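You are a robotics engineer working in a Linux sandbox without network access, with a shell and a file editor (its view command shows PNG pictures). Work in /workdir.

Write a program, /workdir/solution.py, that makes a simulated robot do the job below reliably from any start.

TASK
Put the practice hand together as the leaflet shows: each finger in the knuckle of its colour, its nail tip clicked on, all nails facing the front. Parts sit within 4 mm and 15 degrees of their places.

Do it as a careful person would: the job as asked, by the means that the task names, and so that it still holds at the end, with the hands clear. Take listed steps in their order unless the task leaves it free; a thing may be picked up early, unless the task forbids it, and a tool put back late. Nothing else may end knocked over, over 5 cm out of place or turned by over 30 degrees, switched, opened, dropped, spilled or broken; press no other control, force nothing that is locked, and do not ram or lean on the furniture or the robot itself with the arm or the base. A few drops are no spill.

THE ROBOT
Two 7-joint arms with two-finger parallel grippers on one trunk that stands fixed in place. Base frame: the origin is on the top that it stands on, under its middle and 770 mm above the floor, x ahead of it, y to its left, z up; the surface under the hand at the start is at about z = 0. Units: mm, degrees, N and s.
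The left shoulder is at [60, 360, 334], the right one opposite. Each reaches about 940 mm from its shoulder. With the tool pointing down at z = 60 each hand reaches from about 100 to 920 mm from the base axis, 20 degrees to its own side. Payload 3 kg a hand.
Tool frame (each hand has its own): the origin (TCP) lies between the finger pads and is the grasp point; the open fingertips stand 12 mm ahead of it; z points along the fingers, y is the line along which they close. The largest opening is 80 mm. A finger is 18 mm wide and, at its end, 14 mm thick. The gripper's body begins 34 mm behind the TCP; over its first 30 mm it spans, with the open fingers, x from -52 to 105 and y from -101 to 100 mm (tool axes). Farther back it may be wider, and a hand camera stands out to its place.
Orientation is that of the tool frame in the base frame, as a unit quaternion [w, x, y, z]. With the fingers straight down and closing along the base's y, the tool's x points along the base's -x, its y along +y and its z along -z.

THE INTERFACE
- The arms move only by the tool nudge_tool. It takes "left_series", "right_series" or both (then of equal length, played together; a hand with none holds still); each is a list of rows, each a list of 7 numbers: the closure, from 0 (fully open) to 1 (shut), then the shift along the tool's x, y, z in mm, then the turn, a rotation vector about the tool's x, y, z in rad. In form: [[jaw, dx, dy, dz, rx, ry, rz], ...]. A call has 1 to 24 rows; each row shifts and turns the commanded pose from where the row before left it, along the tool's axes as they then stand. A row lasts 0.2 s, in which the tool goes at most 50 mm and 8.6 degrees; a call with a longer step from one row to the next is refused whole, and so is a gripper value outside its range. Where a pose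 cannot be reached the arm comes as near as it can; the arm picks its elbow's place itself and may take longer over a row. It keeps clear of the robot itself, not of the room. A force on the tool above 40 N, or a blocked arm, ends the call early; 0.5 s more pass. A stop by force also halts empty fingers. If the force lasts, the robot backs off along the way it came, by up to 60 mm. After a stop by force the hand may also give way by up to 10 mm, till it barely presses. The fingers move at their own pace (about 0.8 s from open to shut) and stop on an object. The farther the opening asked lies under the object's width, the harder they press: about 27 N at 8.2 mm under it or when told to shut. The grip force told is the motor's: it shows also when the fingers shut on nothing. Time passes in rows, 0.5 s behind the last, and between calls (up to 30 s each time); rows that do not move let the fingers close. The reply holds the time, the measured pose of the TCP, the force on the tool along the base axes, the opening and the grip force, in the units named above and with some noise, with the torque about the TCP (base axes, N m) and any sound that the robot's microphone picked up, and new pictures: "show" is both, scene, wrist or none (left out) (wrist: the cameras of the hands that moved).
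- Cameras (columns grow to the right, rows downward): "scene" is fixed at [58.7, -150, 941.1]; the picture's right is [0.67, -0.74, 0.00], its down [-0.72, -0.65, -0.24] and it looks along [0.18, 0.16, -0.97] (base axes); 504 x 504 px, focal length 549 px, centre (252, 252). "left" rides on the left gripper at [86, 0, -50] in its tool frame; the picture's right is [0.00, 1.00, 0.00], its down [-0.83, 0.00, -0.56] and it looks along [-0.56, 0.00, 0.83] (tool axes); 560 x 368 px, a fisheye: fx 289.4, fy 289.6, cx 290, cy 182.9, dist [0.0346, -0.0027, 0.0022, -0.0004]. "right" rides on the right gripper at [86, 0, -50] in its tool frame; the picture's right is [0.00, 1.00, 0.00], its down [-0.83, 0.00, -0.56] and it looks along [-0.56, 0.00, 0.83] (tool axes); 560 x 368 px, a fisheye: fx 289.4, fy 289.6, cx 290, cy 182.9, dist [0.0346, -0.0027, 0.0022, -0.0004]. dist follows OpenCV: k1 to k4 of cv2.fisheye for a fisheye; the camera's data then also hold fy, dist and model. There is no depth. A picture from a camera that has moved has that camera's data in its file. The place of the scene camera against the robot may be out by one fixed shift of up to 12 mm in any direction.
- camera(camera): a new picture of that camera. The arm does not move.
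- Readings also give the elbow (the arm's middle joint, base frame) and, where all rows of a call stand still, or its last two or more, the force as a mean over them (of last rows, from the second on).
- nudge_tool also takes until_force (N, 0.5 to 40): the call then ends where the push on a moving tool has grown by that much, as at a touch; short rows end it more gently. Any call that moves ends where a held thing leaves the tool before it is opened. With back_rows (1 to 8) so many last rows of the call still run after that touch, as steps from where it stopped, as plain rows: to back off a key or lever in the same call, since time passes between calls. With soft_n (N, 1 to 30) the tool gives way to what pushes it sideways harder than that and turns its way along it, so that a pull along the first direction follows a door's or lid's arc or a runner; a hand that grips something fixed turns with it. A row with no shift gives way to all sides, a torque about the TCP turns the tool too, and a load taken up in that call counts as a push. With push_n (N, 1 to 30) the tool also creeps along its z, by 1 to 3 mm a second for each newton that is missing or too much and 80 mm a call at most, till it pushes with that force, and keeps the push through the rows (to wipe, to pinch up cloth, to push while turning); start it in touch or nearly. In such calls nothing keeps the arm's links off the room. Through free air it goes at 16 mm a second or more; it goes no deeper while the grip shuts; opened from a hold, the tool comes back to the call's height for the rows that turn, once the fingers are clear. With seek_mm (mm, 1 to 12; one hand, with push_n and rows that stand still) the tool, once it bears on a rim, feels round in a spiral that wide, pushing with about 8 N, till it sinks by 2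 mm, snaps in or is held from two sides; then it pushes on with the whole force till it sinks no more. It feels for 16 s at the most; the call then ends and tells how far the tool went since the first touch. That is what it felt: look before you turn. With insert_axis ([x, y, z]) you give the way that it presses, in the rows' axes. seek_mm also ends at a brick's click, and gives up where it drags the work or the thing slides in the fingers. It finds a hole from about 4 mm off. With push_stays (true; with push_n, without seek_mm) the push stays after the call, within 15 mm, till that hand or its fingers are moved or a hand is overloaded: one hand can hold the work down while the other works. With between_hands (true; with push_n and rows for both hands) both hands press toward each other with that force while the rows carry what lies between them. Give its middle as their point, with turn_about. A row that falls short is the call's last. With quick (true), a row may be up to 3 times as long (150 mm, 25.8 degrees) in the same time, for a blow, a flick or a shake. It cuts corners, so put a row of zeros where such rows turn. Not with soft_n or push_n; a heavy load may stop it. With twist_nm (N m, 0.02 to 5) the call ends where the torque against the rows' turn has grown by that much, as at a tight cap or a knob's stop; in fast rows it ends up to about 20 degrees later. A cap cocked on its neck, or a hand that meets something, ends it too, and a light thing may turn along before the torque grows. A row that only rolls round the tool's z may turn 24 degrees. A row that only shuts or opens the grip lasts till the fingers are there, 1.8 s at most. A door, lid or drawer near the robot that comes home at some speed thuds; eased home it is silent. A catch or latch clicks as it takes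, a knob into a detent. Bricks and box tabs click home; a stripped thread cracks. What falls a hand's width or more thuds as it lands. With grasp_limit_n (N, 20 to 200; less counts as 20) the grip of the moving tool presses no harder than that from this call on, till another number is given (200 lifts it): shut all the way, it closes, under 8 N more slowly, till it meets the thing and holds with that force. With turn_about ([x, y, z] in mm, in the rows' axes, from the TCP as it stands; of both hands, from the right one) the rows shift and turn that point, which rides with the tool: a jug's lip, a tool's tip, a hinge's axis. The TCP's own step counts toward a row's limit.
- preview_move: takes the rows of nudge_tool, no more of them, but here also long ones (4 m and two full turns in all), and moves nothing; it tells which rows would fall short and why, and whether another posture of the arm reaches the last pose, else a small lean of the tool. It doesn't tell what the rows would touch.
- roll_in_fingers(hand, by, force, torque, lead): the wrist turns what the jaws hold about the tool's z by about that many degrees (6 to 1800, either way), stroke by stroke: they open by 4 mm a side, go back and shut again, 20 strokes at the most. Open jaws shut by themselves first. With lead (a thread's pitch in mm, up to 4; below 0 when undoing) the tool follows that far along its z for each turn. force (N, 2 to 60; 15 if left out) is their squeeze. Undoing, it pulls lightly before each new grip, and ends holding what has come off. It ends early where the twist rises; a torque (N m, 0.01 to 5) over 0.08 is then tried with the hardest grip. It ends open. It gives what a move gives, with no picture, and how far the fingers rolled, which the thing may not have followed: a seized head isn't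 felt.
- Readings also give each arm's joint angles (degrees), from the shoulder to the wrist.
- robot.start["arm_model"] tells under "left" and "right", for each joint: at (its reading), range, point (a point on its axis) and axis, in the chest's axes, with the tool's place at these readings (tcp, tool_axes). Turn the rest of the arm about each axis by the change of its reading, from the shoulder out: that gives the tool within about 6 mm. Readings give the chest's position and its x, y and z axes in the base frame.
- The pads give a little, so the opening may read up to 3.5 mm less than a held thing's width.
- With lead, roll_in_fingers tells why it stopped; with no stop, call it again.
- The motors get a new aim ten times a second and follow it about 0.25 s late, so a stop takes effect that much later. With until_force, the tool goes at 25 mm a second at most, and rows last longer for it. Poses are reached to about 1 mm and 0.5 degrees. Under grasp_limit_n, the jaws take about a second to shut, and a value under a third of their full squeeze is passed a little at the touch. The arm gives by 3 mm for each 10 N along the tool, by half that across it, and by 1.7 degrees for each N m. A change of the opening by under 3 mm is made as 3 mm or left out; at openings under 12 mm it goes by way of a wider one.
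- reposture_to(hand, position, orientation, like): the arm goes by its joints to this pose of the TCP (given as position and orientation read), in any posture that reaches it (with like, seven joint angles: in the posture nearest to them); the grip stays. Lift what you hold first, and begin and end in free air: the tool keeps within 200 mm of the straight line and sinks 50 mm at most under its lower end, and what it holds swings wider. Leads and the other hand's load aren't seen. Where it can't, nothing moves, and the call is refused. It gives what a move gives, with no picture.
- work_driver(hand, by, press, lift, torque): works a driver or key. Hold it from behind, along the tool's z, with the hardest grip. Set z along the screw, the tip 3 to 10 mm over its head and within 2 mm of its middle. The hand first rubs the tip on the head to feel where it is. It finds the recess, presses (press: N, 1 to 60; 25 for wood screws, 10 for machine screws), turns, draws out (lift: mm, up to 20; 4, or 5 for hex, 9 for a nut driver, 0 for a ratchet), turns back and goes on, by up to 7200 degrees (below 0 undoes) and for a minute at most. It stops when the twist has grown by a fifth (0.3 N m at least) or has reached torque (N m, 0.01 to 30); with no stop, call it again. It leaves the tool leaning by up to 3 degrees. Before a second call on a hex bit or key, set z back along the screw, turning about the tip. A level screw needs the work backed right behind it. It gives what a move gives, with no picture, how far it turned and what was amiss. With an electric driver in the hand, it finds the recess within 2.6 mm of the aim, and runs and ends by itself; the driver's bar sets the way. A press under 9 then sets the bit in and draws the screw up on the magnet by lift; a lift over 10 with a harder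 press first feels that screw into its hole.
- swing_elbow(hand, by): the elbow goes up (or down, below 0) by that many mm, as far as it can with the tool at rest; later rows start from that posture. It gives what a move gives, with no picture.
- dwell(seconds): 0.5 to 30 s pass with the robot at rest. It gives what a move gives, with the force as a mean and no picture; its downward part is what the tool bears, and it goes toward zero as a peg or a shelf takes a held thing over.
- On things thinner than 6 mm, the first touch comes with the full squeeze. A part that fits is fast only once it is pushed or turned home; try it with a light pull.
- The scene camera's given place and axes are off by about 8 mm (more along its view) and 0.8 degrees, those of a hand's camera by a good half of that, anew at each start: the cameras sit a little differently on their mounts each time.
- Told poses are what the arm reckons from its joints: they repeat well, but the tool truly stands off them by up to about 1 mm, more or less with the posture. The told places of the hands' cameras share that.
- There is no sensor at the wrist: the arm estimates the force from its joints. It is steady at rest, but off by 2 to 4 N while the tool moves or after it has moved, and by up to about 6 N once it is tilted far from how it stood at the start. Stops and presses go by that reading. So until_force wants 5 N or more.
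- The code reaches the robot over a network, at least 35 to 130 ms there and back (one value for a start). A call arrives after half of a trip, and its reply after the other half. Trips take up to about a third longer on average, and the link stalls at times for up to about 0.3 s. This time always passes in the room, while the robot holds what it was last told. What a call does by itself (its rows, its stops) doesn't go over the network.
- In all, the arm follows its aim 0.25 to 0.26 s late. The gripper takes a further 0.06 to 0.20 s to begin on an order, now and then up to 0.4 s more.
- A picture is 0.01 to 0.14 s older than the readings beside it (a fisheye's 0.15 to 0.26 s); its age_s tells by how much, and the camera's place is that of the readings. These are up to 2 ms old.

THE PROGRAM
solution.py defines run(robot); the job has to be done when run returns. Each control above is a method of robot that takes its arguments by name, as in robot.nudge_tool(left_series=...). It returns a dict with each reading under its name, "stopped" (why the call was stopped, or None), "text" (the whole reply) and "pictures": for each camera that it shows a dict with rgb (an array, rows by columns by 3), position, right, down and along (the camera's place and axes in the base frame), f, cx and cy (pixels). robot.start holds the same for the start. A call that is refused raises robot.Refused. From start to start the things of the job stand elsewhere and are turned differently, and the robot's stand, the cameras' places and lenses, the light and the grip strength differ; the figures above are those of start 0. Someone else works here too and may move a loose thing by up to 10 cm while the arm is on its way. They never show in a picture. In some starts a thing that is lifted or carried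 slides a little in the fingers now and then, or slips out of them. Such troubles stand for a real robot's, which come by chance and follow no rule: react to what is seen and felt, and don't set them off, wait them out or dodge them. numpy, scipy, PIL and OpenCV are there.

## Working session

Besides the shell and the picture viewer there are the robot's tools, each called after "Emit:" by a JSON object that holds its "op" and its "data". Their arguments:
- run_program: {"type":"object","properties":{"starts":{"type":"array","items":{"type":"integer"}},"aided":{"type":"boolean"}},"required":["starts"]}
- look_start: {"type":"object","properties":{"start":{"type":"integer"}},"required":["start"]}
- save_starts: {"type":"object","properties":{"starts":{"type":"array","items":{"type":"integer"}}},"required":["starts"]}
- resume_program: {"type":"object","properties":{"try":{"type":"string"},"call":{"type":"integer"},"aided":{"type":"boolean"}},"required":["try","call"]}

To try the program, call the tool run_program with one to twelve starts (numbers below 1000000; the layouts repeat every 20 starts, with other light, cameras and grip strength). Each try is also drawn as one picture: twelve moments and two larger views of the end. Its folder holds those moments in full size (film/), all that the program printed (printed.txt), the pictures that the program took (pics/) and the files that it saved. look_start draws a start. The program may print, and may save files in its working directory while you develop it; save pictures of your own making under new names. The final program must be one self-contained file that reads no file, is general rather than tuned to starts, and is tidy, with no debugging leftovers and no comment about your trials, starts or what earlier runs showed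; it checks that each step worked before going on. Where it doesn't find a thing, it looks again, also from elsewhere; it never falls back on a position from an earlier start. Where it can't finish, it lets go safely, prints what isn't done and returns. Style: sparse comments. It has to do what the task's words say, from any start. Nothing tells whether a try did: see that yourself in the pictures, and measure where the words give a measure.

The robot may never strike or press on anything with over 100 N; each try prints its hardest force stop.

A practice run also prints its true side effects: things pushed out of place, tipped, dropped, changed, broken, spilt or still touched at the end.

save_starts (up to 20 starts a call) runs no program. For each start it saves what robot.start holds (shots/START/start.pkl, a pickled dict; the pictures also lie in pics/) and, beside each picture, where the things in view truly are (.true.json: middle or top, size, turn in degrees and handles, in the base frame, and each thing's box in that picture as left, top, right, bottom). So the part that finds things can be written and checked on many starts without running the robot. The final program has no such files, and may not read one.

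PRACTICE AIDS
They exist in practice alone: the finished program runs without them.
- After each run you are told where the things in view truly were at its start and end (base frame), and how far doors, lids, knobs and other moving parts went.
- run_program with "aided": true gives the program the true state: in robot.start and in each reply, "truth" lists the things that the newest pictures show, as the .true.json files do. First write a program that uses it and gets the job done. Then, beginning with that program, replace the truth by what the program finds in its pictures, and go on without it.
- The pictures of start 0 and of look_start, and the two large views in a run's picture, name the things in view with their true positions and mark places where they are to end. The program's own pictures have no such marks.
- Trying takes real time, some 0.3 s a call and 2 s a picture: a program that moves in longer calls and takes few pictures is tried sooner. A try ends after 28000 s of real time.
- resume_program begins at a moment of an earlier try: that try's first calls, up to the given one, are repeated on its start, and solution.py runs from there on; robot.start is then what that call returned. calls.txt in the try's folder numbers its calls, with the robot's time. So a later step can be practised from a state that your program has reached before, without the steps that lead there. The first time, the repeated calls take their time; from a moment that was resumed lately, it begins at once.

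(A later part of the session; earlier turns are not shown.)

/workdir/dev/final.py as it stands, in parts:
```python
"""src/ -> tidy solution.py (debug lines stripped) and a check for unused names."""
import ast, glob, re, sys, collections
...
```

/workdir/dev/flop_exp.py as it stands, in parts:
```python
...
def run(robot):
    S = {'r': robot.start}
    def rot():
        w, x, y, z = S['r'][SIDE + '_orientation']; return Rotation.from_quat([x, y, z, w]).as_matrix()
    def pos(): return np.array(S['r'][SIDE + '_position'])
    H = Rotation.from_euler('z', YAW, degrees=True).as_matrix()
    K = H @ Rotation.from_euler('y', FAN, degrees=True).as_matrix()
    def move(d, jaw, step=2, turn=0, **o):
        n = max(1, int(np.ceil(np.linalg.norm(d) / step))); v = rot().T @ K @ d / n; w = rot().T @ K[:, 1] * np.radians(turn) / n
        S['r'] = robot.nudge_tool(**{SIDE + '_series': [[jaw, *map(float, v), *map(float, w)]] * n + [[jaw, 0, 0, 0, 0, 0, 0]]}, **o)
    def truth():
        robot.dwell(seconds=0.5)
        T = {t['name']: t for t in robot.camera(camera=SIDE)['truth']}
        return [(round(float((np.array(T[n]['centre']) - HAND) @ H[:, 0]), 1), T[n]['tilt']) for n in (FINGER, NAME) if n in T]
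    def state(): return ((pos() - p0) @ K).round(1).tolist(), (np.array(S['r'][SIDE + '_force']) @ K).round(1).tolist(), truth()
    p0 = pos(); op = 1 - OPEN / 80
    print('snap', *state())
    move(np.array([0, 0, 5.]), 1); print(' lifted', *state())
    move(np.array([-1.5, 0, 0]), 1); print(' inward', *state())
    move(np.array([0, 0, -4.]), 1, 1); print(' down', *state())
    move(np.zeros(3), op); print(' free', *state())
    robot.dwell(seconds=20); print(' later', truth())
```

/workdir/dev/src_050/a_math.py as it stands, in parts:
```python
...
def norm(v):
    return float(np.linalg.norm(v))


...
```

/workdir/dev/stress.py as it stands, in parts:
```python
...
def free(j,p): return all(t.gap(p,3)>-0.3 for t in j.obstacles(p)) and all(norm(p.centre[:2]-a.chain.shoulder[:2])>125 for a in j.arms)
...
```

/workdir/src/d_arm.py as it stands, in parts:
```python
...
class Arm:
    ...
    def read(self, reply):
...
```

Emit:
{"op": "resume_program", "data": {"try": "055_start161", "call": 416, "aided": true}}

```text
start 161: the program ran to its end; ended at 680 s after 17 calls; force stops 0; side effects: none; picture: runs/058_start161/film.png
truly, at the start (base frame, mm): practice hand middle [244.0, -8.0, 66.0], turned -105.0 degrees; practice thumb middle [346.0, 368.0, 10.0], turned -1.0 degrees; practice index finger middle [329.0, 174.0, 40.0], turned -112.0 degrees; practice middle finger middle [267.0, 259.0, 45.0], turned -84.0 degrees; practice ring finger middle [331.0, 229.0, 42.0], turned -67.0 degrees; practice little finger middle [265.0, 203.0, 34.0], turned -102.0 degrees; red nail tip middle [222.0, -195.0, 31.0], turned -102.0 degrees; yellow nail tip middle [288.0, -220.0, 31.0], turned -77.0 degrees; green nail tip middle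 [225.0, -251.0, 31.0], turned -65.0 degrees; blue nail tip middle [286.0, -165.0, 31.0], turned -95.0 degrees; purple nail tip middle [291.0, -275.0, 31.0], turned -73.0 degrees; practice hand leaflet middle [614.0, -90.0, 133.0], turned -93.0 degrees
truly, at the end (base frame, mm): practice hand middle [244.0, -8.0, 66.0], turned -105.0 degrees; practice thumb middle [262.0, 59.0, 98.0], turned -105.0 degrees; practice index finger middle [254.0, 29.0, 147.0], turned -106.0 degrees; practice middle finger middle [247.0, 3.0, 156.0], turned -102.0 degrees; practice ring finger middle [240.0, -24.0, 150.0], turned -102.0 degrees; practice little finger middle [233.0, -50.0, 133.0], turned -105.0 degrees; red nail tip middle [222.0, -195.0, 31.0], turned -102.0 degrees; yellow nail tip middle [255.0, 35.0, 191.0], turned -103.0 degrees; green nail tip middle [247.0, 3.0, 206.0], turned -106.0 degrees; blue nail tip middle [239.0, -28.0, 197.0], turned -104.0 degrees; purple nail tip middle [229.0, -61.0, 170.0], turned -104.0 degrees; nail tip board middle [259.0, -221.0, 9.0], turned -87.0 degrees; finger block middle [300.0, 230.0, 10.0], turned -92.0 degrees; practice hand leaflet middle [614.0, -90.0, 133.0], turned -93.0 degrees
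snap [0.0, 0.0, 0.0] [-2.4, 1.1, 9.6] [(42.4, 14), (51.7, 14)]
 lifted [-1.4, -0.3, 0.6] [-0.2, 1.8, -0.5] [(41.5, 13), (51.0, 14)]
 inward [-1.6, -0.6, 0.7] [0.8, 2.1, -0.0] [(41.5, 13), (50.0, 14)]
 down [-1.7, -0.4, -0.1] [1.2, 2.1, 6.8] [(41.5, 13), (50.0, 14)]
 free [-1.7, -0.4, -0.0] [0.2, 2.0, 0.0] [(43.4, 18), (55.1, 18)]
 later [(43.4, 18), (55.1, 18)]
```

```bash
cd /workdir; python3 - <<'EOF'
s=open('dev/flop_exp.py').read()
s=s[:s.index("    print('snap'")]+'''    def trial(name, *steps):
        for d, turn in steps: move(np.array(d, float), 1, 1.5, turn)
        held = state()
        move(np.zeros(3), op); robot.dwell(seconds=3); free = truth()
        print(name, 'held', *held, 'free', free)
        return free[0][1] > 16
    def regrip(flopped):
        target = p0 + K @ (-1.2 + 3.6 * flopped, 0, 0.2)
        move((target - pos()) @ K, op); move((target - pos()) @ K, op); move(np.zeros(3), 1)
        if flopped: move(np.array([-3.6, 0, 1.5]), 1, 1, -4)
        else: move(np.array([0, 0, 1.5]), 1)
        return flopped
    f = trial('outward', ((0, 0, 6), 0), ((2.2, 0, 0), 0), ((0, 0, -4), 0))
    for name, steps in (('outward2', [((2, 0, 0), 0), ((0, 0, -4), 0)]),
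                        ('end out', [((-1.5, 0, 0), -4), ((0, 0, -4), 0), ((1.5, 0, 0), 4)]),
                        ('end in', [((1.5, 0, 0), 4), ((0, 0, -4), 0), ((-1.5, 0, 0), -4)]),
                        ('plain', [((0, 0, -4), 0)])):
        was = regrip(f)
        f = trial(name, *steps)
        if was: move(np.zeros(3), op, turn=4)
'''
open('solution.py','w').write(s)
EOF
```

```text
(no output)
```

Emit:
{"op": "resume_program", "data": {"try": "055_start161", "call": 416, "aided": true}}

```text
start 161: the program ran to its end; ended at 724 s after 61 calls; force stops 0; side effects: none; picture: runs/059_start161/film.png
truly, at the start (base frame, mm): practice hand middle [244.0, -8.0, 66.0], turned -105.0 degrees; practice thumb middle [346.0, 368.0, 10.0], turned -1.0 degrees; practice index finger middle [329.0, 174.0, 40.0], turned -112.0 degrees; practice middle finger middle [267.0, 259.0, 45.0], turned -84.0 degrees; practice ring finger middle [331.0, 229.0, 42.0], turned -67.0 degrees; practice little finger middle [265.0, 203.0, 34.0], turned -102.0 degrees; red nail tip middle [222.0, -195.0, 31.0], turned -102.0 degrees; yellow nail tip middle [288.0, -220.0, 31.0], turned -77.0 degrees; green nail tip middle [225.0, -251.0, 31.0], turned -65.0 degrees; blue nail tip middle [286.0, -165.0, 31.0], turned -95.0 degrees; purple nail tip middle [291.0, -275.0, 31.0], turned -73.0 degrees; practice hand leaflet middle [614.0, -90.0, 133.0], turned -93.0 degrees
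truly, at the end (base frame, mm): practice hand middle [244.0, -8.0, 66.0], turned -105.0 degrees; practice thumb middle [262.0, 59.0, 98.0], turned -105.0 degrees; practice index finger middle [254.0, 29.0, 147.0], turned -106.0 degrees; practice middle finger middle [247.0, 3.0, 156.0], turned -102.0 degrees; practice ring finger middle [240.0, -24.0, 150.0], turned -102.0 degrees; practice little finger middle [233.0, -50.0, 133.0], turned -105.0 degrees; red nail tip middle [222.0, -195.0, 31.0], turned -102.0 degrees; yellow nail tip middle [255.0, 35.0, 191.0], turned -103.0 degrees; green nail tip middle [247.0, 3.0, 206.0], turned -106.0 degrees; blue nail tip middle [239.0, -28.0, 197.0], turned -104.0 degrees; purple nail tip middle [229.0, -60.0, 170.0], turned -104.0 degrees; nail tip board middle [259.0, -221.0, 9.0], turned -87.0 degrees; finger block middle [300.0, 230.0, 10.0], turned -92.0 degrees; practice hand leaflet middle [614.0, -90.0, 133.0], turned -93.0 degrees
outward held [1.4, -0.3, -0.1] [-3.4, 1.4, 4.6] [(42.4, 16), (52.9, 14)] free [(43.4, 17), (53.6, 16)]
outward2 held [1.3, -0.6, 0.5] [-1.8, 1.4, 5.6] [(42.4, 17), (52.9, 12)] free [(43.4, 18), (54.1, 14)]
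end out held [-1.3, 0.1, -0.1] [-1.7, 0.8, 4.9] [(42.4, 14), (50.7, 10)] free [(42.4, 14), (50.7, 10)]
end in held [-0.5, 0.5, -0.3] [-1.8, -0.4, 4.5] [(42.4, 14), (50.7, 11)] free [(43.4, 17), (54.1, 15)]
plain held [-1.2, 0.3, 0.1] [-0.5, 1.9, 3.8] [(41.5, 13), (49.7, 10)] free [(43.4, 18), (54.1, 15)]
```

```bash
cd /workdir; cat > dev/flop2.py <<'EOF'
import numpy as np
from scipy.spatial.transform import Rotation
SIDE, NAME, FINGER, YAW, FAN, OPEN, HAND = 'left', 'purple nail tip', 'practice little finger', -105, 14, 27.6, (244, -8, 66)
def run(robot):
    S = {'r': robot.start, 'aim': np.zeros(4)}
    sg = np.sign(FAN)
    def rot():
        w, x, y, z = S['r'][SIDE + '_orientation']; return Rotation.from_quat([x, y, z, w]).as_matrix()
    def pos(): return np.array(S['r'][SIDE + '_position'])
    H = Rotation.from_euler('z', YAW, degrees=True).as_matrix()
    K = H @ Rotation.from_euler('y', FAN, degrees=True).as_matrix()
    def move(d, jaw, step=1.5, turn=0):
        n = max(1, int(np.ceil(max(np.linalg.norm(d) / step, abs(turn) / 2)))); v = rot().T @ K @ d / n; w = rot().T @ K[:, 1] * np.radians(turn) / n
        S['r'] = robot.nudge_tool(**{SIDE + '_series': [[jaw, *map(float, v), *map(float, w)]] * n + [[jaw, 0, 0, 0, 0, 0, 0]]})
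    def to(x, z, turn, jaw=1):
        a = np.array([sg * x, 0, z, sg * turn]); d = a - S['aim']; S['aim'] = a
        move(d[:3], jaw, turn=d[3])
    def truth():
        robot.dwell(seconds=0.5)
        T = {t['name']: t for t in robot.camera(camera=SIDE)['truth']}
        return [(round(float((np.array(T[n]['centre']) - HAND) @ H[:, 0]), 1), T[n]['tilt']) for n in (FINGER, NAME) if n in T]
    def state(): return ((pos() - p0) @ K).round(1).tolist(), (np.array(S['r'][SIDE + '_force']) @ K).round(1).tolist(), truth()
    p0 = pos(); op = 1 - OPEN / 80
    print('snap', *state())
    move(np.array([0, 0, 4.5]), 1); p0 = pos(); print('unloaded', *state())
    def trial(name, *steps):
        for s in steps: to(*s)
        held = state()
        move(np.zeros(3), op); robot.dwell(seconds=3); free = truth()
        print(name, 'held', *held, 'free', free)
        if free[0][1] > abs(FAN) + 2: to(4, 0, 4, op)
        else: to(0, 0, 0, op)
        move(np.zeros(3), 1); to(0, 0, 0)
    for name, steps in TRIALS: trial(name, *steps)
    move(np.zeros(3), op)
def swing(t, back=True, up=1.5, down=-1.5): return [(0, up, t), (0, down, t)] + [(0, down, 0)] * back
TRIALS = [('out2', swing(-2)), ('in', swing(3)), ('out3', swing(-3)), ('in', swing(3)), ('out2 stay', swing(-2, False)), ('in', swing(3)),
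          ('out4', swing(-4)), ('in', swing(3)), ('out3 stay', swing(-3, False)), ('in', swing(3)), ('out4 stay', swing(-4, False)), ('plain', swing(0))]
EOF
cp dev/flop2.py solution.py
```

```text
(no output)
```

Emit:
{"op": "resume_program", "data": {"try": "055_start161", "call": 416, "aided": true}}

```text
start 161: the program ran to its end; ended at 823 s after 147 calls; force stops 0; side effects: none; picture: runs/060_start161/film.png
truly, at the start (base frame, mm): practice hand middle [244.0, -8.0, 66.0], turned -105.0 degrees; practice thumb middle [346.0, 368.0, 10.0], turned -1.0 degrees; practice index finger middle [329.0, 174.0, 40.0], turned -112.0 degrees; practice middle finger middle [267.0, 259.0, 45.0], turned -84.0 degrees; practice ring finger middle [331.0, 229.0, 42.0], turned -67.0 degrees; practice little finger middle [265.0, 203.0, 34.0], turned -102.0 degrees; red nail tip middle [222.0, -195.0, 31.0], turned -102.0 degrees; yellow nail tip middle [288.0, -220.0, 31.0], turned -77.0 degrees; green nail tip middle [225.0, -251.0, 31.0], turned -65.0 degrees; blue nail tip middle [286.0, -165.0, 31.0], turned -95.0 degrees; purple nail tip middle [291.0, -275.0, 31.0], turned -73.0 degrees; practice hand leaflet middle [614.0, -90.0, 133.0], turned -93.0 degrees
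truly, at the end (base frame, mm): practice hand middle [244.0, -8.0, 66.0], turned -105.0 degrees; practice thumb middle [262.0, 59.0, 98.0], turned -105.0 degrees; practice index finger middle [254.0, 29.0, 147.0], turned -106.0 degrees; practice middle finger middle [247.0, 3.0, 156.0], turned -102.0 degrees; practice ring finger middle [240.0, -24.0, 150.0], turned -102.0 degrees; practice little finger middle [233.0, -49.0, 133.0], turned -105.0 degrees; red nail tip middle [222.0, -195.0, 31.0], turned -102.0 degrees; yellow nail tip middle [255.0, 35.0, 191.0], turned -103.0 degrees; green nail tip middle [247.0, 3.0, 206.0], turned -106.0 degrees; blue nail tip middle [239.0, -28.0, 197.0], turned -104.0 degrees; purple nail tip middle [230.0, -58.0, 171.0], turned -104.0 degrees; nail tip board middle [259.0, -221.0, 9.0], turned -87.0 degrees; finger block middle [300.0, 230.0, 10.0], turned -92.0 degrees; practice hand leaflet middle [614.0, -90.0, 133.0], turned -93.0 degrees
snap [0.0, 0.0, 0.0] [-2.4, 1.1, 9.6] [(42.4, 14), (51.7, 14)]
unloaded [0.0, 0.0, 0.0] [-1.0, 1.6, 1.2] [(41.5, 14), (51.0, 14)]
out2 held [-0.3, -0.4, 0.1] [0.1, 1.3, 3.6] [(41.5, 14), (50.0, 14)] free [(43.4, 17), (55.1, 17)]
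in held [-0.2, -0.6, 0.3] [0.7, 0.8, 3.1] [(41.5, 14), (51.0, 14)] free [(42.4, 15), (51.9, 14)]
out3 held [0.3, -0.3, 0.6] [-2.0, 1.7, 5.3] [(42.4, 15), (52.6, 14)] free [(43.4, 17), (54.1, 16)]
in held [0.2, -0.8, -0.7] [-1.1, 1.9, 2.0] [(41.5, 14), (50.2, 12)] free [(43.4, 18), (54.8, 16)]
out2 stay held [-0.3, -1.0, -1.0] [0.1, 2.2, 1.8] [(41.5, 14), (50.2, 11)] free [(43.7, 18), (54.1, 15)]
in held [0.2, -0.6, -1.1] [-1.8, 0.4, 2.0] [(41.5, 14), (50.2, 12)] free [(43.4, 18), (54.8, 17)]
out4 held [-0.1, -0.7, -1.3] [0.6, 2.3, 1.8] [(42.4, 14), (51.0, 13)] free [(42.4, 14), (51.0, 13)]
in held [0.1, -0.9, -1.8] [-1.0, 1.7, 3.0] [(42.4, 14), (51.0, 13)] free [(41.5, 14), (51.0, 13)]
out3 stay held [-0.3, -1.2, -1.5] [-1.3, 1.7, 2.1] [(42.4, 14), (51.0, 10)] free [(42.4, 14), (51.0, 10)]
in held [0.2, -1.5, -2.0] [-1.8, 1.5, 3.1] [(42.4, 15), (52.2, 11)] free [(42.4, 14), (51.0, 11)]
out4 stay held [0.1, -1.2, -1.8] [-2.9, 1.2, 5.0] [(42.4, 16), (51.9, 8)] free [(42.4, 15), (51.0, 9)]
plain held [0.5, -1.1, -2.4] [-2.0, 0.7, 3.1] [(42.4, 16), (51.9, 10)] free [(42.4, 15), (51.9, 10)]
```

```bash
cd /workdir; python3 - <<'EOF'
s=open('dev/flop2.py').read()
s=s[:s.index("def swing(")]+'''def lean(t, z=0, x=0): return [(np.radians(t) * 14 + x, z, t)]
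TRIALS = [('-5', lean(-5)), ('+4', lean(4)), ('-5', lean(-5)), ('+4', lean(4)), ('-7', lean(-7)), ('+4', lean(4)), ('-5 in', lean(-5, 0, -1)), ('+4', lean(4)),
          ('-5 up', lean(-5, 1)), ('+4', lean(4)), ('-7 up', lean(-7, 1)), ('+4', lean(4)), ('-3', lean(-3))]
'''
open('dev/flop3.py','w').write(s)
EOF
cp dev/flop3.py solution.py
```

```text
(no output)
```

Emit:
{"op": "resume_program", "data": {"try": "055_start161", "call": 416, "aided": true}}

```text
start 161: the program ran to its end; ended at 820 s after 136 calls; force stops 0; side effects: none; picture: runs/061_start161/film.png
truly, at the start (base frame, mm): practice hand middle [244.0, -8.0, 66.0], turned -105.0 degrees; practice thumb middle [346.0, 368.0, 10.0], turned -1.0 degrees; practice index finger middle [329.0, 174.0, 40.0], turned -112.0 degrees; practice middle finger middle [267.0, 259.0, 45.0], turned -84.0 degrees; practice ring finger middle [331.0, 229.0, 42.0], turned -67.0 degrees; practice little finger middle [265.0, 203.0, 34.0], turned -102.0 degrees; red nail tip middle [222.0, -195.0, 31.0], turned -102.0 degrees; yellow nail tip middle [288.0, -220.0, 31.0], turned -77.0 degrees; green nail tip middle [225.0, -251.0, 31.0], turned -65.0 degrees; blue nail tip middle [286.0, -165.0, 31.0], turned -95.0 degrees; purple nail tip middle [291.0, -275.0, 31.0], turned -73.0 degrees; practice hand leaflet middle [614.0, -90.0, 133.0], turned -93.0 degrees
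truly, at the end (base frame, mm): practice hand middle [244.0, -8.0, 66.0], turned -105.0 degrees; practice thumb middle [262.0, 59.0, 98.0], turned -105.0 degrees; practice index finger middle [254.0, 29.0, 147.0], turned -106.0 degrees; practice middle finger middle [247.0, 3.0, 156.0], turned -102.0 degrees; practice ring finger middle [240.0, -24.0, 150.0], turned -102.0 degrees; practice little finger middle [233.0, -50.0, 133.0], turned -105.0 degrees; red nail tip middle [222.0, -195.0, 31.0], turned -102.0 degrees; yellow nail tip middle [256.0, 35.0, 192.0], turned -103.0 degrees; green nail tip middle [247.0, 3.0, 206.0], turned -106.0 degrees; blue nail tip middle [239.0, -28.0, 197.0], turned -104.0 degrees; purple nail tip middle [230.0, -61.0, 170.0], turned -103.0 degrees; nail tip board middle [259.0, -221.0, 9.0], turned -87.0 degrees; finger block middle [300.0, 230.0, 10.0], turned -92.0 degrees; practice hand leaflet middle [614.0, -90.0, 133.0], turned -93.0 degrees
snap [0.0, 0.0, 0.0] [-2.4, 1.1, 9.6] [(42.4, 14), (51.7, 14)]
unloaded [0.0, 0.0, 0.0] [-0.3, 2.5, 0.9] [(41.5, 14), (51.0, 14)]
-5 held [-0.8, -0.2, 0.5] [-0.8, 0.8, 1.1] [(41.5, 13), (48.8, 9)] free [(43.4, 18), (55.1, 16)]
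+4 held [1.3, -0.1, -0.6] [0.5, 0.5, -0.5] [(41.5, 14), (51.0, 16)] free [(43.4, 18), (56.0, 20)]
-5 held [-0.9, -0.7, -0.5] [-1.2, 2.1, 0.9] [(41.5, 13), (50.0, 10)] free [(43.4, 18), (54.8, 15)]
+4 held [1.2, -0.3, -0.6] [-0.6, 1.2, 0.3] [(42.4, 15), (52.9, 15)] free [(43.4, 18), (55.1, 18)]
-7 held [-1.8, -0.3, -1.3] [-0.1, -0.0, -0.0] [(41.5, 13), (48.8, 7)] free [(43.4, 18), (54.1, 13)]
+4 held [1.1, -0.5, -1.3] [-0.8, 1.8, 0.2] [(41.5, 14), (51.2, 13)] free [(43.4, 18), (54.8, 17)]
-5 in held [-1.9, -0.8, -1.7] [-0.2, 0.4, -0.8] [(41.5, 13), (48.8, 8)] free [(43.4, 18), (54.8, 14)]
+4 held [0.8, -0.5, -2.1] [-0.8, 1.1, 0.2] [(41.5, 14), (51.0, 15)] free [(41.5, 14), (51.0, 15)]
-5 up held [-1.3, -0.4, -1.2] [0.2, 0.6, 0.0] [(41.5, 13), (49.7, 10)] free [(43.4, 18), (54.8, 15)]
+4 held [0.5, -0.6, -2.9] [0.5, 1.1, 0.3] [(41.5, 14), (51.0, 15)] free [(41.5, 14), (51.9, 15)]
-7 up held [-2.4, 0.1, -1.0] [-1.8, 1.2, -0.5] [(41.5, 12), (48.5, 8)] free [(43.4, 18), (54.1, 14)]
+4 held [0.4, -1.1, -3.2] [0.3, 1.6, 1.2] [(41.5, 14), (51.2, 14)] free [(43.4, 18), (55.1, 18)]
-3 held [-1.0, -0.3, -3.3] [-0.2, -0.0, 0.5] [(41.5, 13), (50.0, 11)] free [(43.4, 18), (54.8, 16)]
```

```bash
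cd /workdir/dev; python3 final.py; cd ..; wc -l solution.py
```

```text
1937 lines
1936 solution.py
```

```bash
cd /workdir; cat src/h_job.py
```

```text
# The job.

TOUCH, FIRM = 6, 12
FINGER_PUSHES, TIP_PUSHES = [(TOUCH, 5), (11, 7), (FIRM, 7), (14, 7)], [(18, 5), (26, 9)]
PECKS = [(0, 0, 0), (0, 0, 0), (0, 0, 9), (0, 0, -9), (1, 0, 0), (-1, 0, 0), (0, 1, 0), (0, -1, 0),
         (0, 0, 18), (0, 0, -18)]


def jaw_frame(hold):
    """A frame on a held part: at the TCP's height, with y across the jaws and z along the part."""
    across = unit(hold.R[1] * (1, 1, 0))
    return Pose(hold.inv.p * Z, np.c_[np.cross(across, Z), across, Z])


def settled(hold):
    """How a part comes to lie when the jaws shut on it: midway between them, and flat on both."""
    frame, along = jaw_frame(hold), unit(hold.R[:, 2] * (1, 0, 1))
    return Pose(hold(frame.p) * (1, 0, 1), np.c_[np.cross(Y, along), Y, along]) @ frame.inv


class Job(Surveyor):
    def work(self):
        for arm in self.arms:
            arm.line(Pose(arm.aim.p + (-40, 0, max(0, 380 - arm.aim.p[2])), arm.aim.R))
        self.assemble()
        self.finish()

    def assemble(self):
        for _ in range(120):
            try:
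                if not self.surveyed:
                    self.retreat()
                    self.survey()
                if not self.step():
                    return
            except Trouble as trouble:
                print(trouble)
                dbg('trouble', self)
                self.surveyed = False
                self.setbacks += 1
            if self.setbacks > 14:
                return

    def step(self):
        """Does the next thing to do; tells whether there was one."""
        stuck = self.setbacks % 4 == 3
        for arm in self.arms:
            if arm.load:
                go_on = self.insert if arm.hold.R[2, 2] < -0.9 else self.hand_over
                self.set_down(arm) if stuck else go_on(arm)
                return True
        due = [f for f in self.fingers if not f.seated] or [t for t in self.tips if not t.seated]
        if not due:
            return self.inspect()
        due = sorted((part for part in due if part.pose), key=lambda part: part.is_tip and not part.standing)
        by_the_hand = [part for part in due if not part.standing and self.hand.gap(part, 60) < 60]
        for part in sorted(due, key=lambda part: part not in by_the_hand):
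            pick = self.plan(part)
            if pick:
                if not (stuck and self.relocate(part)):
                    self.fetch(part, pick)
                return True
            if part in by_the_hand and (self.relocate(part) or self.shove(part)):
                return True
        if any(map(self.relocate, due)) or any(map(self.shove, due)):
            return True
        raise Trouble("no part that is due can be found and reached")

    def fetch(self, part, pick, snug=True):
        arm, (high, hover, _) = pick.route.arm, pick.route.poses
        dbg('fetch', part.name, arm.side, pick.cost, part.standing)
        self.take_over(pick.route)
        arm.jaws(pick.grasp.opening)
        planned, views = part.pose, [arm.look()]
        if not is_there(part, views, self.things(part)):
            raise Trouble(f"the {part.name} is not where it was")
        arm.go(hover, until_force=15)
        views.append(arm.look())
        met = self.fit_resting(part, views)
        dbg('fit', part, views, met, planned.step_to(part.pose) * (1, 1, 1, 57, 57, 57))
        if met < self.enough(0.5):
            raise Trouble(f"the {part.name} is not as it was")
        tool = (part.pose if part.standing else spun_like(part.pose, planned)) @ pick.grasp.pose
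        change = (planned @ pick.grasp.pose).inv @ tool
        if norm(change.p) < 4 and change.angle < 20:
            self.grip(arm, part, tool, snug)
            arm.load = part
            arm.go(shift(z=20) @ tool if part.standing else backed(tool, HOVER), 8, settle=0)
        arm.go(high)
        if arm.load and snug:
            self.fit_load(arm, arm.look())
        return bool(arm.load)

    def grip(self, arm, part, tool, snug=True):
        arm.go(arm.line_up(tool, (HOVER - 5, HOVER - 10)), 3, until_force=TOUCH + 2)
        arm.jaws(0)
        dbg('grip', arm.opening - 2 * part.radius, arm.pose.step_to(tool)[:3], arm._force)
        if arm.opening < 2 * part.radius - 4 or snug and arm.opening > 2 * part.radius + 2:
            raise Trouble(f"the {part.name} is not well between the jaws")
        arm.hold = settled(arm.pose.inv @ part.pose) if snug else arm.pose.inv @ part.pose

    def fit_load(self, arm, view, play=1.4):
        """Finds how the part lies in the jaws. Mostly it can only have slid along its axis and spun about it."""
        part, known, others = arm.load, arm.hold, self.things()
        frame, sights = jaw_frame(known), [Sight(view, others, part.name)]

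        def fit(spread, slides, leans, spins):
            guesses = [{part: view.pose @ known @ frame @ turn(Y, lean) @ shift(z=slide) @ turn(Z, spin) @ frame.inv}
                       for slide in slides for lean in leans for spin in spins]
            refine_best(guesses, {part: spread}, [view], others, (6, 3, 2),
                        lambda: colour_fit(part, sights) - 0.04 * (abs(spin_to(part.pose, view.pose @ known)) > 8))
            if not part.is_tip:
                pegs = part.portion(2, 4).at(spun_like(part.pose, view.pose @ known))
                part.pose = read_turn(pegs, [view], [*others, part.portion(0, 2)], range(-42, 43, 14), 0.15)
            return refine({part: spread}, [view], others, (2, 1.5)), colour_fit(part, sights), view.pose.inv @ part.pose

        spins = {0, 15, -15} if part.is_tip else {0}
        met, colours, hold = fit(leeway((play / 4, 0.3, 3), (0.3, play / 2, 10), frame), (0, -4), (0,), spins)
        if met < 0.55:
            if part.is_tip:
                spins.add(nail_spin(part.at(view.pose @ spun_like(hold, known)), sights))
            loose = fit(leeway((2, 0.3, 3), (0.3, 5, 10), frame), (4, 0, -4, -8, -12), (0, 12, -12, 26, -26), spins)
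            dbg('loose', met, colours, *loose[:2])
            if sum(loose[:2]) > met + colours + 0.08:
                met, _, hold = loose
        if abs(spin_to(hold, known)) < 8:
            hold = hold @ turn(Z, spin_to(hold, known) / 2)
        part.pose = view.pose @ hold
        dbg('load', part, [view], met, (known @ frame).step_to(hold @ frame) * (1, 1, 1, 57, 57, 57))
        if met < 0.25:
            raise Trouble(f"the {part.name} is not seen in the {arm.side} hand")
        arm.hold = hold

    def hand_over(self, giver):
        part, taker = giver.load, self.other(giver)
        plan = self.plan_handover(giver, part, giver.hold)
        if not plan:
            return self.set_down(giver)
        dbg('handover', part.name, plan.cost, plan.giving.poses[-1].p, plan.taking.poses[-1].p)
        self.take_over(plan.giving)
        giver.go(plan.giving.poses[-1])
        self.travel(plan.taking)
        taker.jaws(plan.grasp.opening)
        views = [taker.look()]
        taker.go(plan.taking.poses[1])
        views.append(taker.look())
        part.pose = giver.pose @ giver.hold
        for view in views:
            view.carried.append(giver.gripper())
        met = self.fit_part(part, leeway(2, (1.5, 1.5, 15)), views)
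        dbg('fit', part, views, met, (giver.pose @ giver.hold).step_to(part.pose) * (1, 1, 1, 57, 57, 57))
        if met < 0.3:
            raise Trouble(f"the {part.name} is not seen in the {giver.side} hand")
        giver.hold = spun_like(giver.hold, giver.pose.inv @ part.pose)
        tool = part.pose @ plan.grasp.pose
        if (plan.taking.poses[-1].inv @ tool).angle > 10:
            return taker.go(plan.taking.poses[0])
        self.grip(taker, part, tool)
        giver.load, taker.load = None, part
        giver.jaws(2 * part.radius + JAW_ROOM)
        giver.go(plan.giving.poses[0])
        self.fit_load(taker, taker.look(), play=5)

    def insert(self, arm):
        part, first = arm.load, arm.hold
        grasp = Grasp(0, arm.hold.inv, 2 * part.radius + JAW_ROOM)
        route = self.place_route(arm, part, grasp)
        if not route:
            return self.set_down(arm)
        self.take_over(route)
        views = []
        for height in (20, 7):
            seat = self.sight_seat(arm, views, self.enough(0.53))
            arm.go(seat @ shift(z=part.travel + height) @ arm.hold.inv, 2 * height, until_force=15)
        for x, y, spin in PECKS:
            if self.push_in(arm, self.sight_seat(arm, views, self.enough(0.44)) @ shift(x, y) @ turn(Z, spin)):
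                return self.let_go(arm, grasp.opening)
            if tilt(first, arm.hold) > 10:
                break
            views = []
        else:
            if not self.setbacks:
                raise Trouble(f"the {part.name} does not go in")
        arm.go(backed(arm.aim, HOVER), 12)
        self.set_down(arm)

    def sight_seat(self, arm, views, least):
        """Looks at the held part and at what receives it; tells the pose of the seat."""
        views.append(arm.look())
        self.fit_load(arm, views[-1])
        met, seat = self.fit_seat(arm.load, views[-3:])
        if met < least or met < 0.7 and not is_there(self.hand, views, self.things(self.hand)):
            raise Trouble(f"the place of the {arm.load.name} is not where it was")
        return seat

    def push_in(self, arm, seat):
        """Lowers the held part to its seat; if it does not go home, lifts it off again."""
        def short():
            return seat.inv((arm.pose @ arm.hold).p)[2]

        part, hold, up = arm.load, arm.hold, arm.hold.R[:, 2]
        foot = hold((0, 0, 0 if part.is_tip else -ROOT_PEG))
        aim = arm.line_up(seat @ hold.inv, [part.travel + height for height in (5, 3, 1.2)], foot, up)
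        for force, depth in TIP_PUSHES if part.is_tip else FINGER_PUSHES:
            arm.line(backed(aim, -depth, up), 1.2, until_force=force)
            firm = force >= FIRM
            if firm and not part.is_tip and short() > part.travel - 3:
                arm.seek(-up)
                aim = backed(arm.aim, -short(), up)
            home = "snap" in arm.text if part.is_tip else bool(arm.stopped) and short() < 3
            if firm and not home:
                self.fit_load(arm, arm.look())
            dbg('down', short(), arm.pose.step_to(seat @ hold.inv) * (1, 1, 1, 57, 57, 57), arm._force, home, tilt(hold, arm.hold))
            if home or tilt(hold, arm.hold) > 6 or firm and short() > part.travel - 2:
                break
        home = home or -3 < short() < 1 and tilt(hold, arm.hold) < 6
        height = up @ aim.inv(arm.pose.p)
        arm.go(backed(aim, height if home else height + part.travel + 6 - short(), up), 4)
        return home

    def let_go(self, arm, opening):
        """Leaves the held part in its seat, and checks that it stays there."""
        part = arm.load
        arm.jaws(opening)
        arm.load, part.seated, self.setbacks = None, True, 0
        self.follow_hand()
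        arm.go(backed(arm.aim, HOVER), 12)
        view = arm.look()
        dbg('seated', part, [view])
        if not is_there(part, [view], self.things(part)):
            raise Trouble(f"the {part.name} is not seen in its place")
        self.rise(arm)

    def relocate(self, part):
        """Moves a part that cannot be taken as it lies into the open."""
        for pick in itertools.islice(self.picks(part, moving_grasps(part)), 8):
            if next(self.clearings(pick.route.arm, part, pick.grasp), None):
                if self.fetch(part, pick, snug=False):
                    self.set_down(pick.route.arm)
                return True
        return False

    def shove(self, part):
        """Pushes a lying part that cannot be gripped out of its tight spot."""
        route = not part.standing and self.plan_shove(part)
        if route:
            _, hover, start, end, above = route.poses
            dbg('shove', part.name, route.arm.side, start.p, end.p, start.R[:, 2])
            self.take_over(route)
            route.arm.jaws(0)
            route.arm.go(hover, until_force=15)
            for pose in (start, end, above):
                route.arm.go(pose, 4, until_force=TOUCH + 2)
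            route.arm.jaws(32)
            part.pose = shift(*end.p - start.p) @ part.pose
            self.find_again(route.arm, part)
        return bool(route)

    def find_again(self, arm, part):
        self.setbacks += 1
        self.rise(arm)
        self.locate_parts([part], self.look_at([part.centre], 190))

    def set_down(self, arm):
        """Puts the held part where it can be taken up anew, and finds it there."""
        part = arm.load
        self.put_down(arm, lambda pose: self.plan(part.at(pose)))
        self.find_again(arm, part)

    def put_down(self, arm, is_handy=lambda pose: True):
        """Puts the held part on the table, in the open."""
        part, grasp = arm.load, Grasp(0, arm.hold.inv, min(80, arm.opening + JAW_ROOM))
        routes = list(itertools.islice(self.clearings(arm, part, grasp), 8))
        if not routes:
            raise Trouble(f"there is no room to put the {part.name} down")
        route = next((route for route in routes if is_handy(route.poses[-1] @ arm.hold)), routes[0])
        dbg('set down', part.name, route.poses[-1].p)
        high, hover, tool = route.poses
        self.take_over(route)
        arm.go(hover, until_force=15)
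        arm.line(backed(tool, -1), 3, until_force=TOUCH)
        arm.jaws(grasp.opening)
        arm.load, part.pose = None, arm.pose @ arm.hold
        arm.go(hover, 8, settle=0)
        arm.go(high)

    def inspect(self):
        """Checks all seats once more; tells whether work is left."""
        routes = self.viewpoints(self.hand.pose((0, 0, 160)), 220, across=self.hand.pose.R[:, 0])
        self.locate_parts(self.parts, self.tour(routes))
        return not all(part.seated for part in self.parts)

    def retreat(self):
        for arm in sorted(self.arms, key=lambda arm: bool(arm.load)):
            if not arm.load:
                arm.jaws(max(32, min(80, arm.opening + JAW_ROOM * (arm.jaw == 1))))
            if np.abs(arm.q - REST).max() > 0.2 and arm.aim.p[2] < 350:
                arm.line(backed(arm.aim, HOVER), 12)

    def finish(self):
        try:
            self.retreat()
            for arm in self.arms:
                if arm.load:
                    self.put_down(arm)
        except Trouble as trouble:
            print(trouble)
        self.park_both()
        left = [part.name for part in self.parts if not part.seated]
        print("not in place: " + ", ".join(left) if left else "the practice hand is complete")


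def run(robot):
    Job(robot).work()
```

```bash
cd /workdir/dev; cp ../solution.py final_056.py; cat t109.py; cat flop3.py | tail -80; python3 t109.py 055 | tail -30
```

```text
import glob,re,sys,numpy as np
allmet=[]
for d in sorted(sum([glob.glob('/workdir/runs/%s*'%n) for n in sys.argv[1:]],[])):
    try: L=open(d+'/log.txt').read().split('\n')
    except: continue
    name=None; seq=[]; mets=[]
    for l in L:
        m=re.match(r'c(\d+) t(\d+) r\d+ +(\S+) ?(.*)',l)
        if not m: continue
        t=int(m[2]); tag=m[3].split('#')[0]; rest=m[4]
        if tag=='load':
            name=re.match(r'(\w+ (finger|nail tip))',rest)[1]; mets=[]
        if tag=='base': mets.append(float(re.search(r' (\d\.\d\d) ',rest)[1]))
        if tag=='socket': mets.append(float(rest.split()[0]))
        if tag=='down':
            if not seq and mets: allmet.append((np.mean(mets),d[-6:],name))
            seq.append('%s%s'%(rest.split()[0],'' if t-last<9 else '(seek %ds)'%(t-last)))
        if tag in('seated','trouble','set'):
            if len(seq)>1 and ('finger' in name or len(seq)>2): print(d[-12:],name,tag,' '.join(seq[:14]))
            seq=[]
        last=t
allmet.sort(); print(len(allmet),[('%.2f'%a,b,c) for a,b,c in allmet[:12]])
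import numpy as np
from scipy.spatial.transform import Rotation
SIDE, NAME, FINGER, YAW, FAN, OPEN, HAND = 'left', 'purple nail tip', 'practice little finger', -105, 14, 27.6, (244, -8, 66)
def run(robot):
    S = {'r': robot.start, 'aim': np.zeros(4)}
    sg = np.sign(FAN)
    def rot():
        w, x, y, z = S['r'][SIDE + '_orientation']; return Rotation.from_quat([x, y, z, w]).as_matrix()
    def pos(): return np.array(S['r'][SIDE + '_position'])
    H = Rotation.from_euler('z', YAW, degrees=True).as_matrix()
    K = H @ Rotation.from_euler('y', FAN, degrees=True).as_matrix()
    def move(d, jaw, step=1.5, turn=0):
        n = max(1, int(np.ceil(max(np.linalg.norm(d) / step, abs(turn) / 2)))); v = rot().T @ K @ d / n; w = rot().T @ K[:, 1] * np.radians(turn) / n
        S['r'] = robot.nudge_tool(**{SIDE + '_series': [[jaw, *map(float, v), *map(float, w)]] * n + [[jaw, 0, 0, 0, 0, 0, 0]]})
    def to(x, z, turn, jaw=1):
        a = np.array([sg * x, 0, z, sg * turn]); d = a - S['aim']; S['aim'] = a
        move(d[:3], jaw, turn=d[3])
    def truth():
        robot.dwell(seconds=0.5)
        T = {t['name']: t for t in robot.camera(camera=SIDE)['truth']}
        return [(round(float((np.array(T[n]['centre']) - HAND) @ H[:, 0]), 1), T[n]['tilt']) for n in (FINGER, NAME) if n in T]
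    def state(): return ((pos() - p0) @ K).round(1).tolist(), (np.array(S['r'][SIDE + '_force']) @ K).round(1).tolist(), truth()
    p0 = pos(); op = 1 - OPEN / 80
    print('snap', *state())
    move(np.array([0, 0, 4.5]), 1); p0 = pos(); print('unloaded', *state())
    def trial(name, *steps):
        for s in steps: to(*s)
        held = state()
        move(np.zeros(3), op); robot.dwell(seconds=3); free = truth()
        print(name, 'held', *held, 'free', free)
        if free[0][1] > abs(FAN) + 2: to(4, 0, 4, op)
        else: to(0, 0, 0, op)
        move(np.zeros(3), 1); to(0, 0, 0)
    for name, steps in TRIALS: trial(name, *steps)
    move(np.zeros(3), op)
def lean(t, z=0, x=0): return [(np.radians(t) * 14 + x, z, t)]
TRIALS = [('-5', lean(-5)), ('+4', lean(4)), ('-5', lean(-5)), ('+4', lean(4)), ('-7', lean(-7)), ('+4', lean(4)), ('-5 in', lean(-5, 0, -1)), ('+4', lean(4)),
          ('-5 up', lean(-5, 1)), ('+4', lean(4)), ('-7 up', lean(-7, 1)), ('+4', lean(4)), ('-3', lean(-3))]
055_start160 thumb finger seated 5.58 -0.89
055_start161 ring finger seated 12.08 0.09
055_start161 index finger seated 12.47 -0.03
055_start161 little finger seated 12.13 0.10
055_start161 thumb finger seated 12.11 11.90 -0.23
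055_start162 index finger seated 12.20 -0.19
055_start165 middle finger seated 12.39 -0.41
055_start171 index finger seated 12.09 -0.17
120 [('0.60', 'art161', 'thumb finger'), ('0.60', 'art168', 'thumb nail tip'), ('0.60', 'art161', 'thumb nail tip'), ('0.60', 'art167', 'thumb nail tip'), ('0.61', 'art164', 'thumb finger'), ('0.64', 'art171', 'thumb finger'), ('0.64', 'art171', 'thumb nail tip'), ('0.64', 'art168', 'thumb finger'), ('0.66', 'art167', 'index nail tip'), ('0.67', 'art162', 'thumb nail tip'), ('0.67', 'art165', 'thumb finger'), ('0.67', 'art170', 'thumb nail tip')]
```

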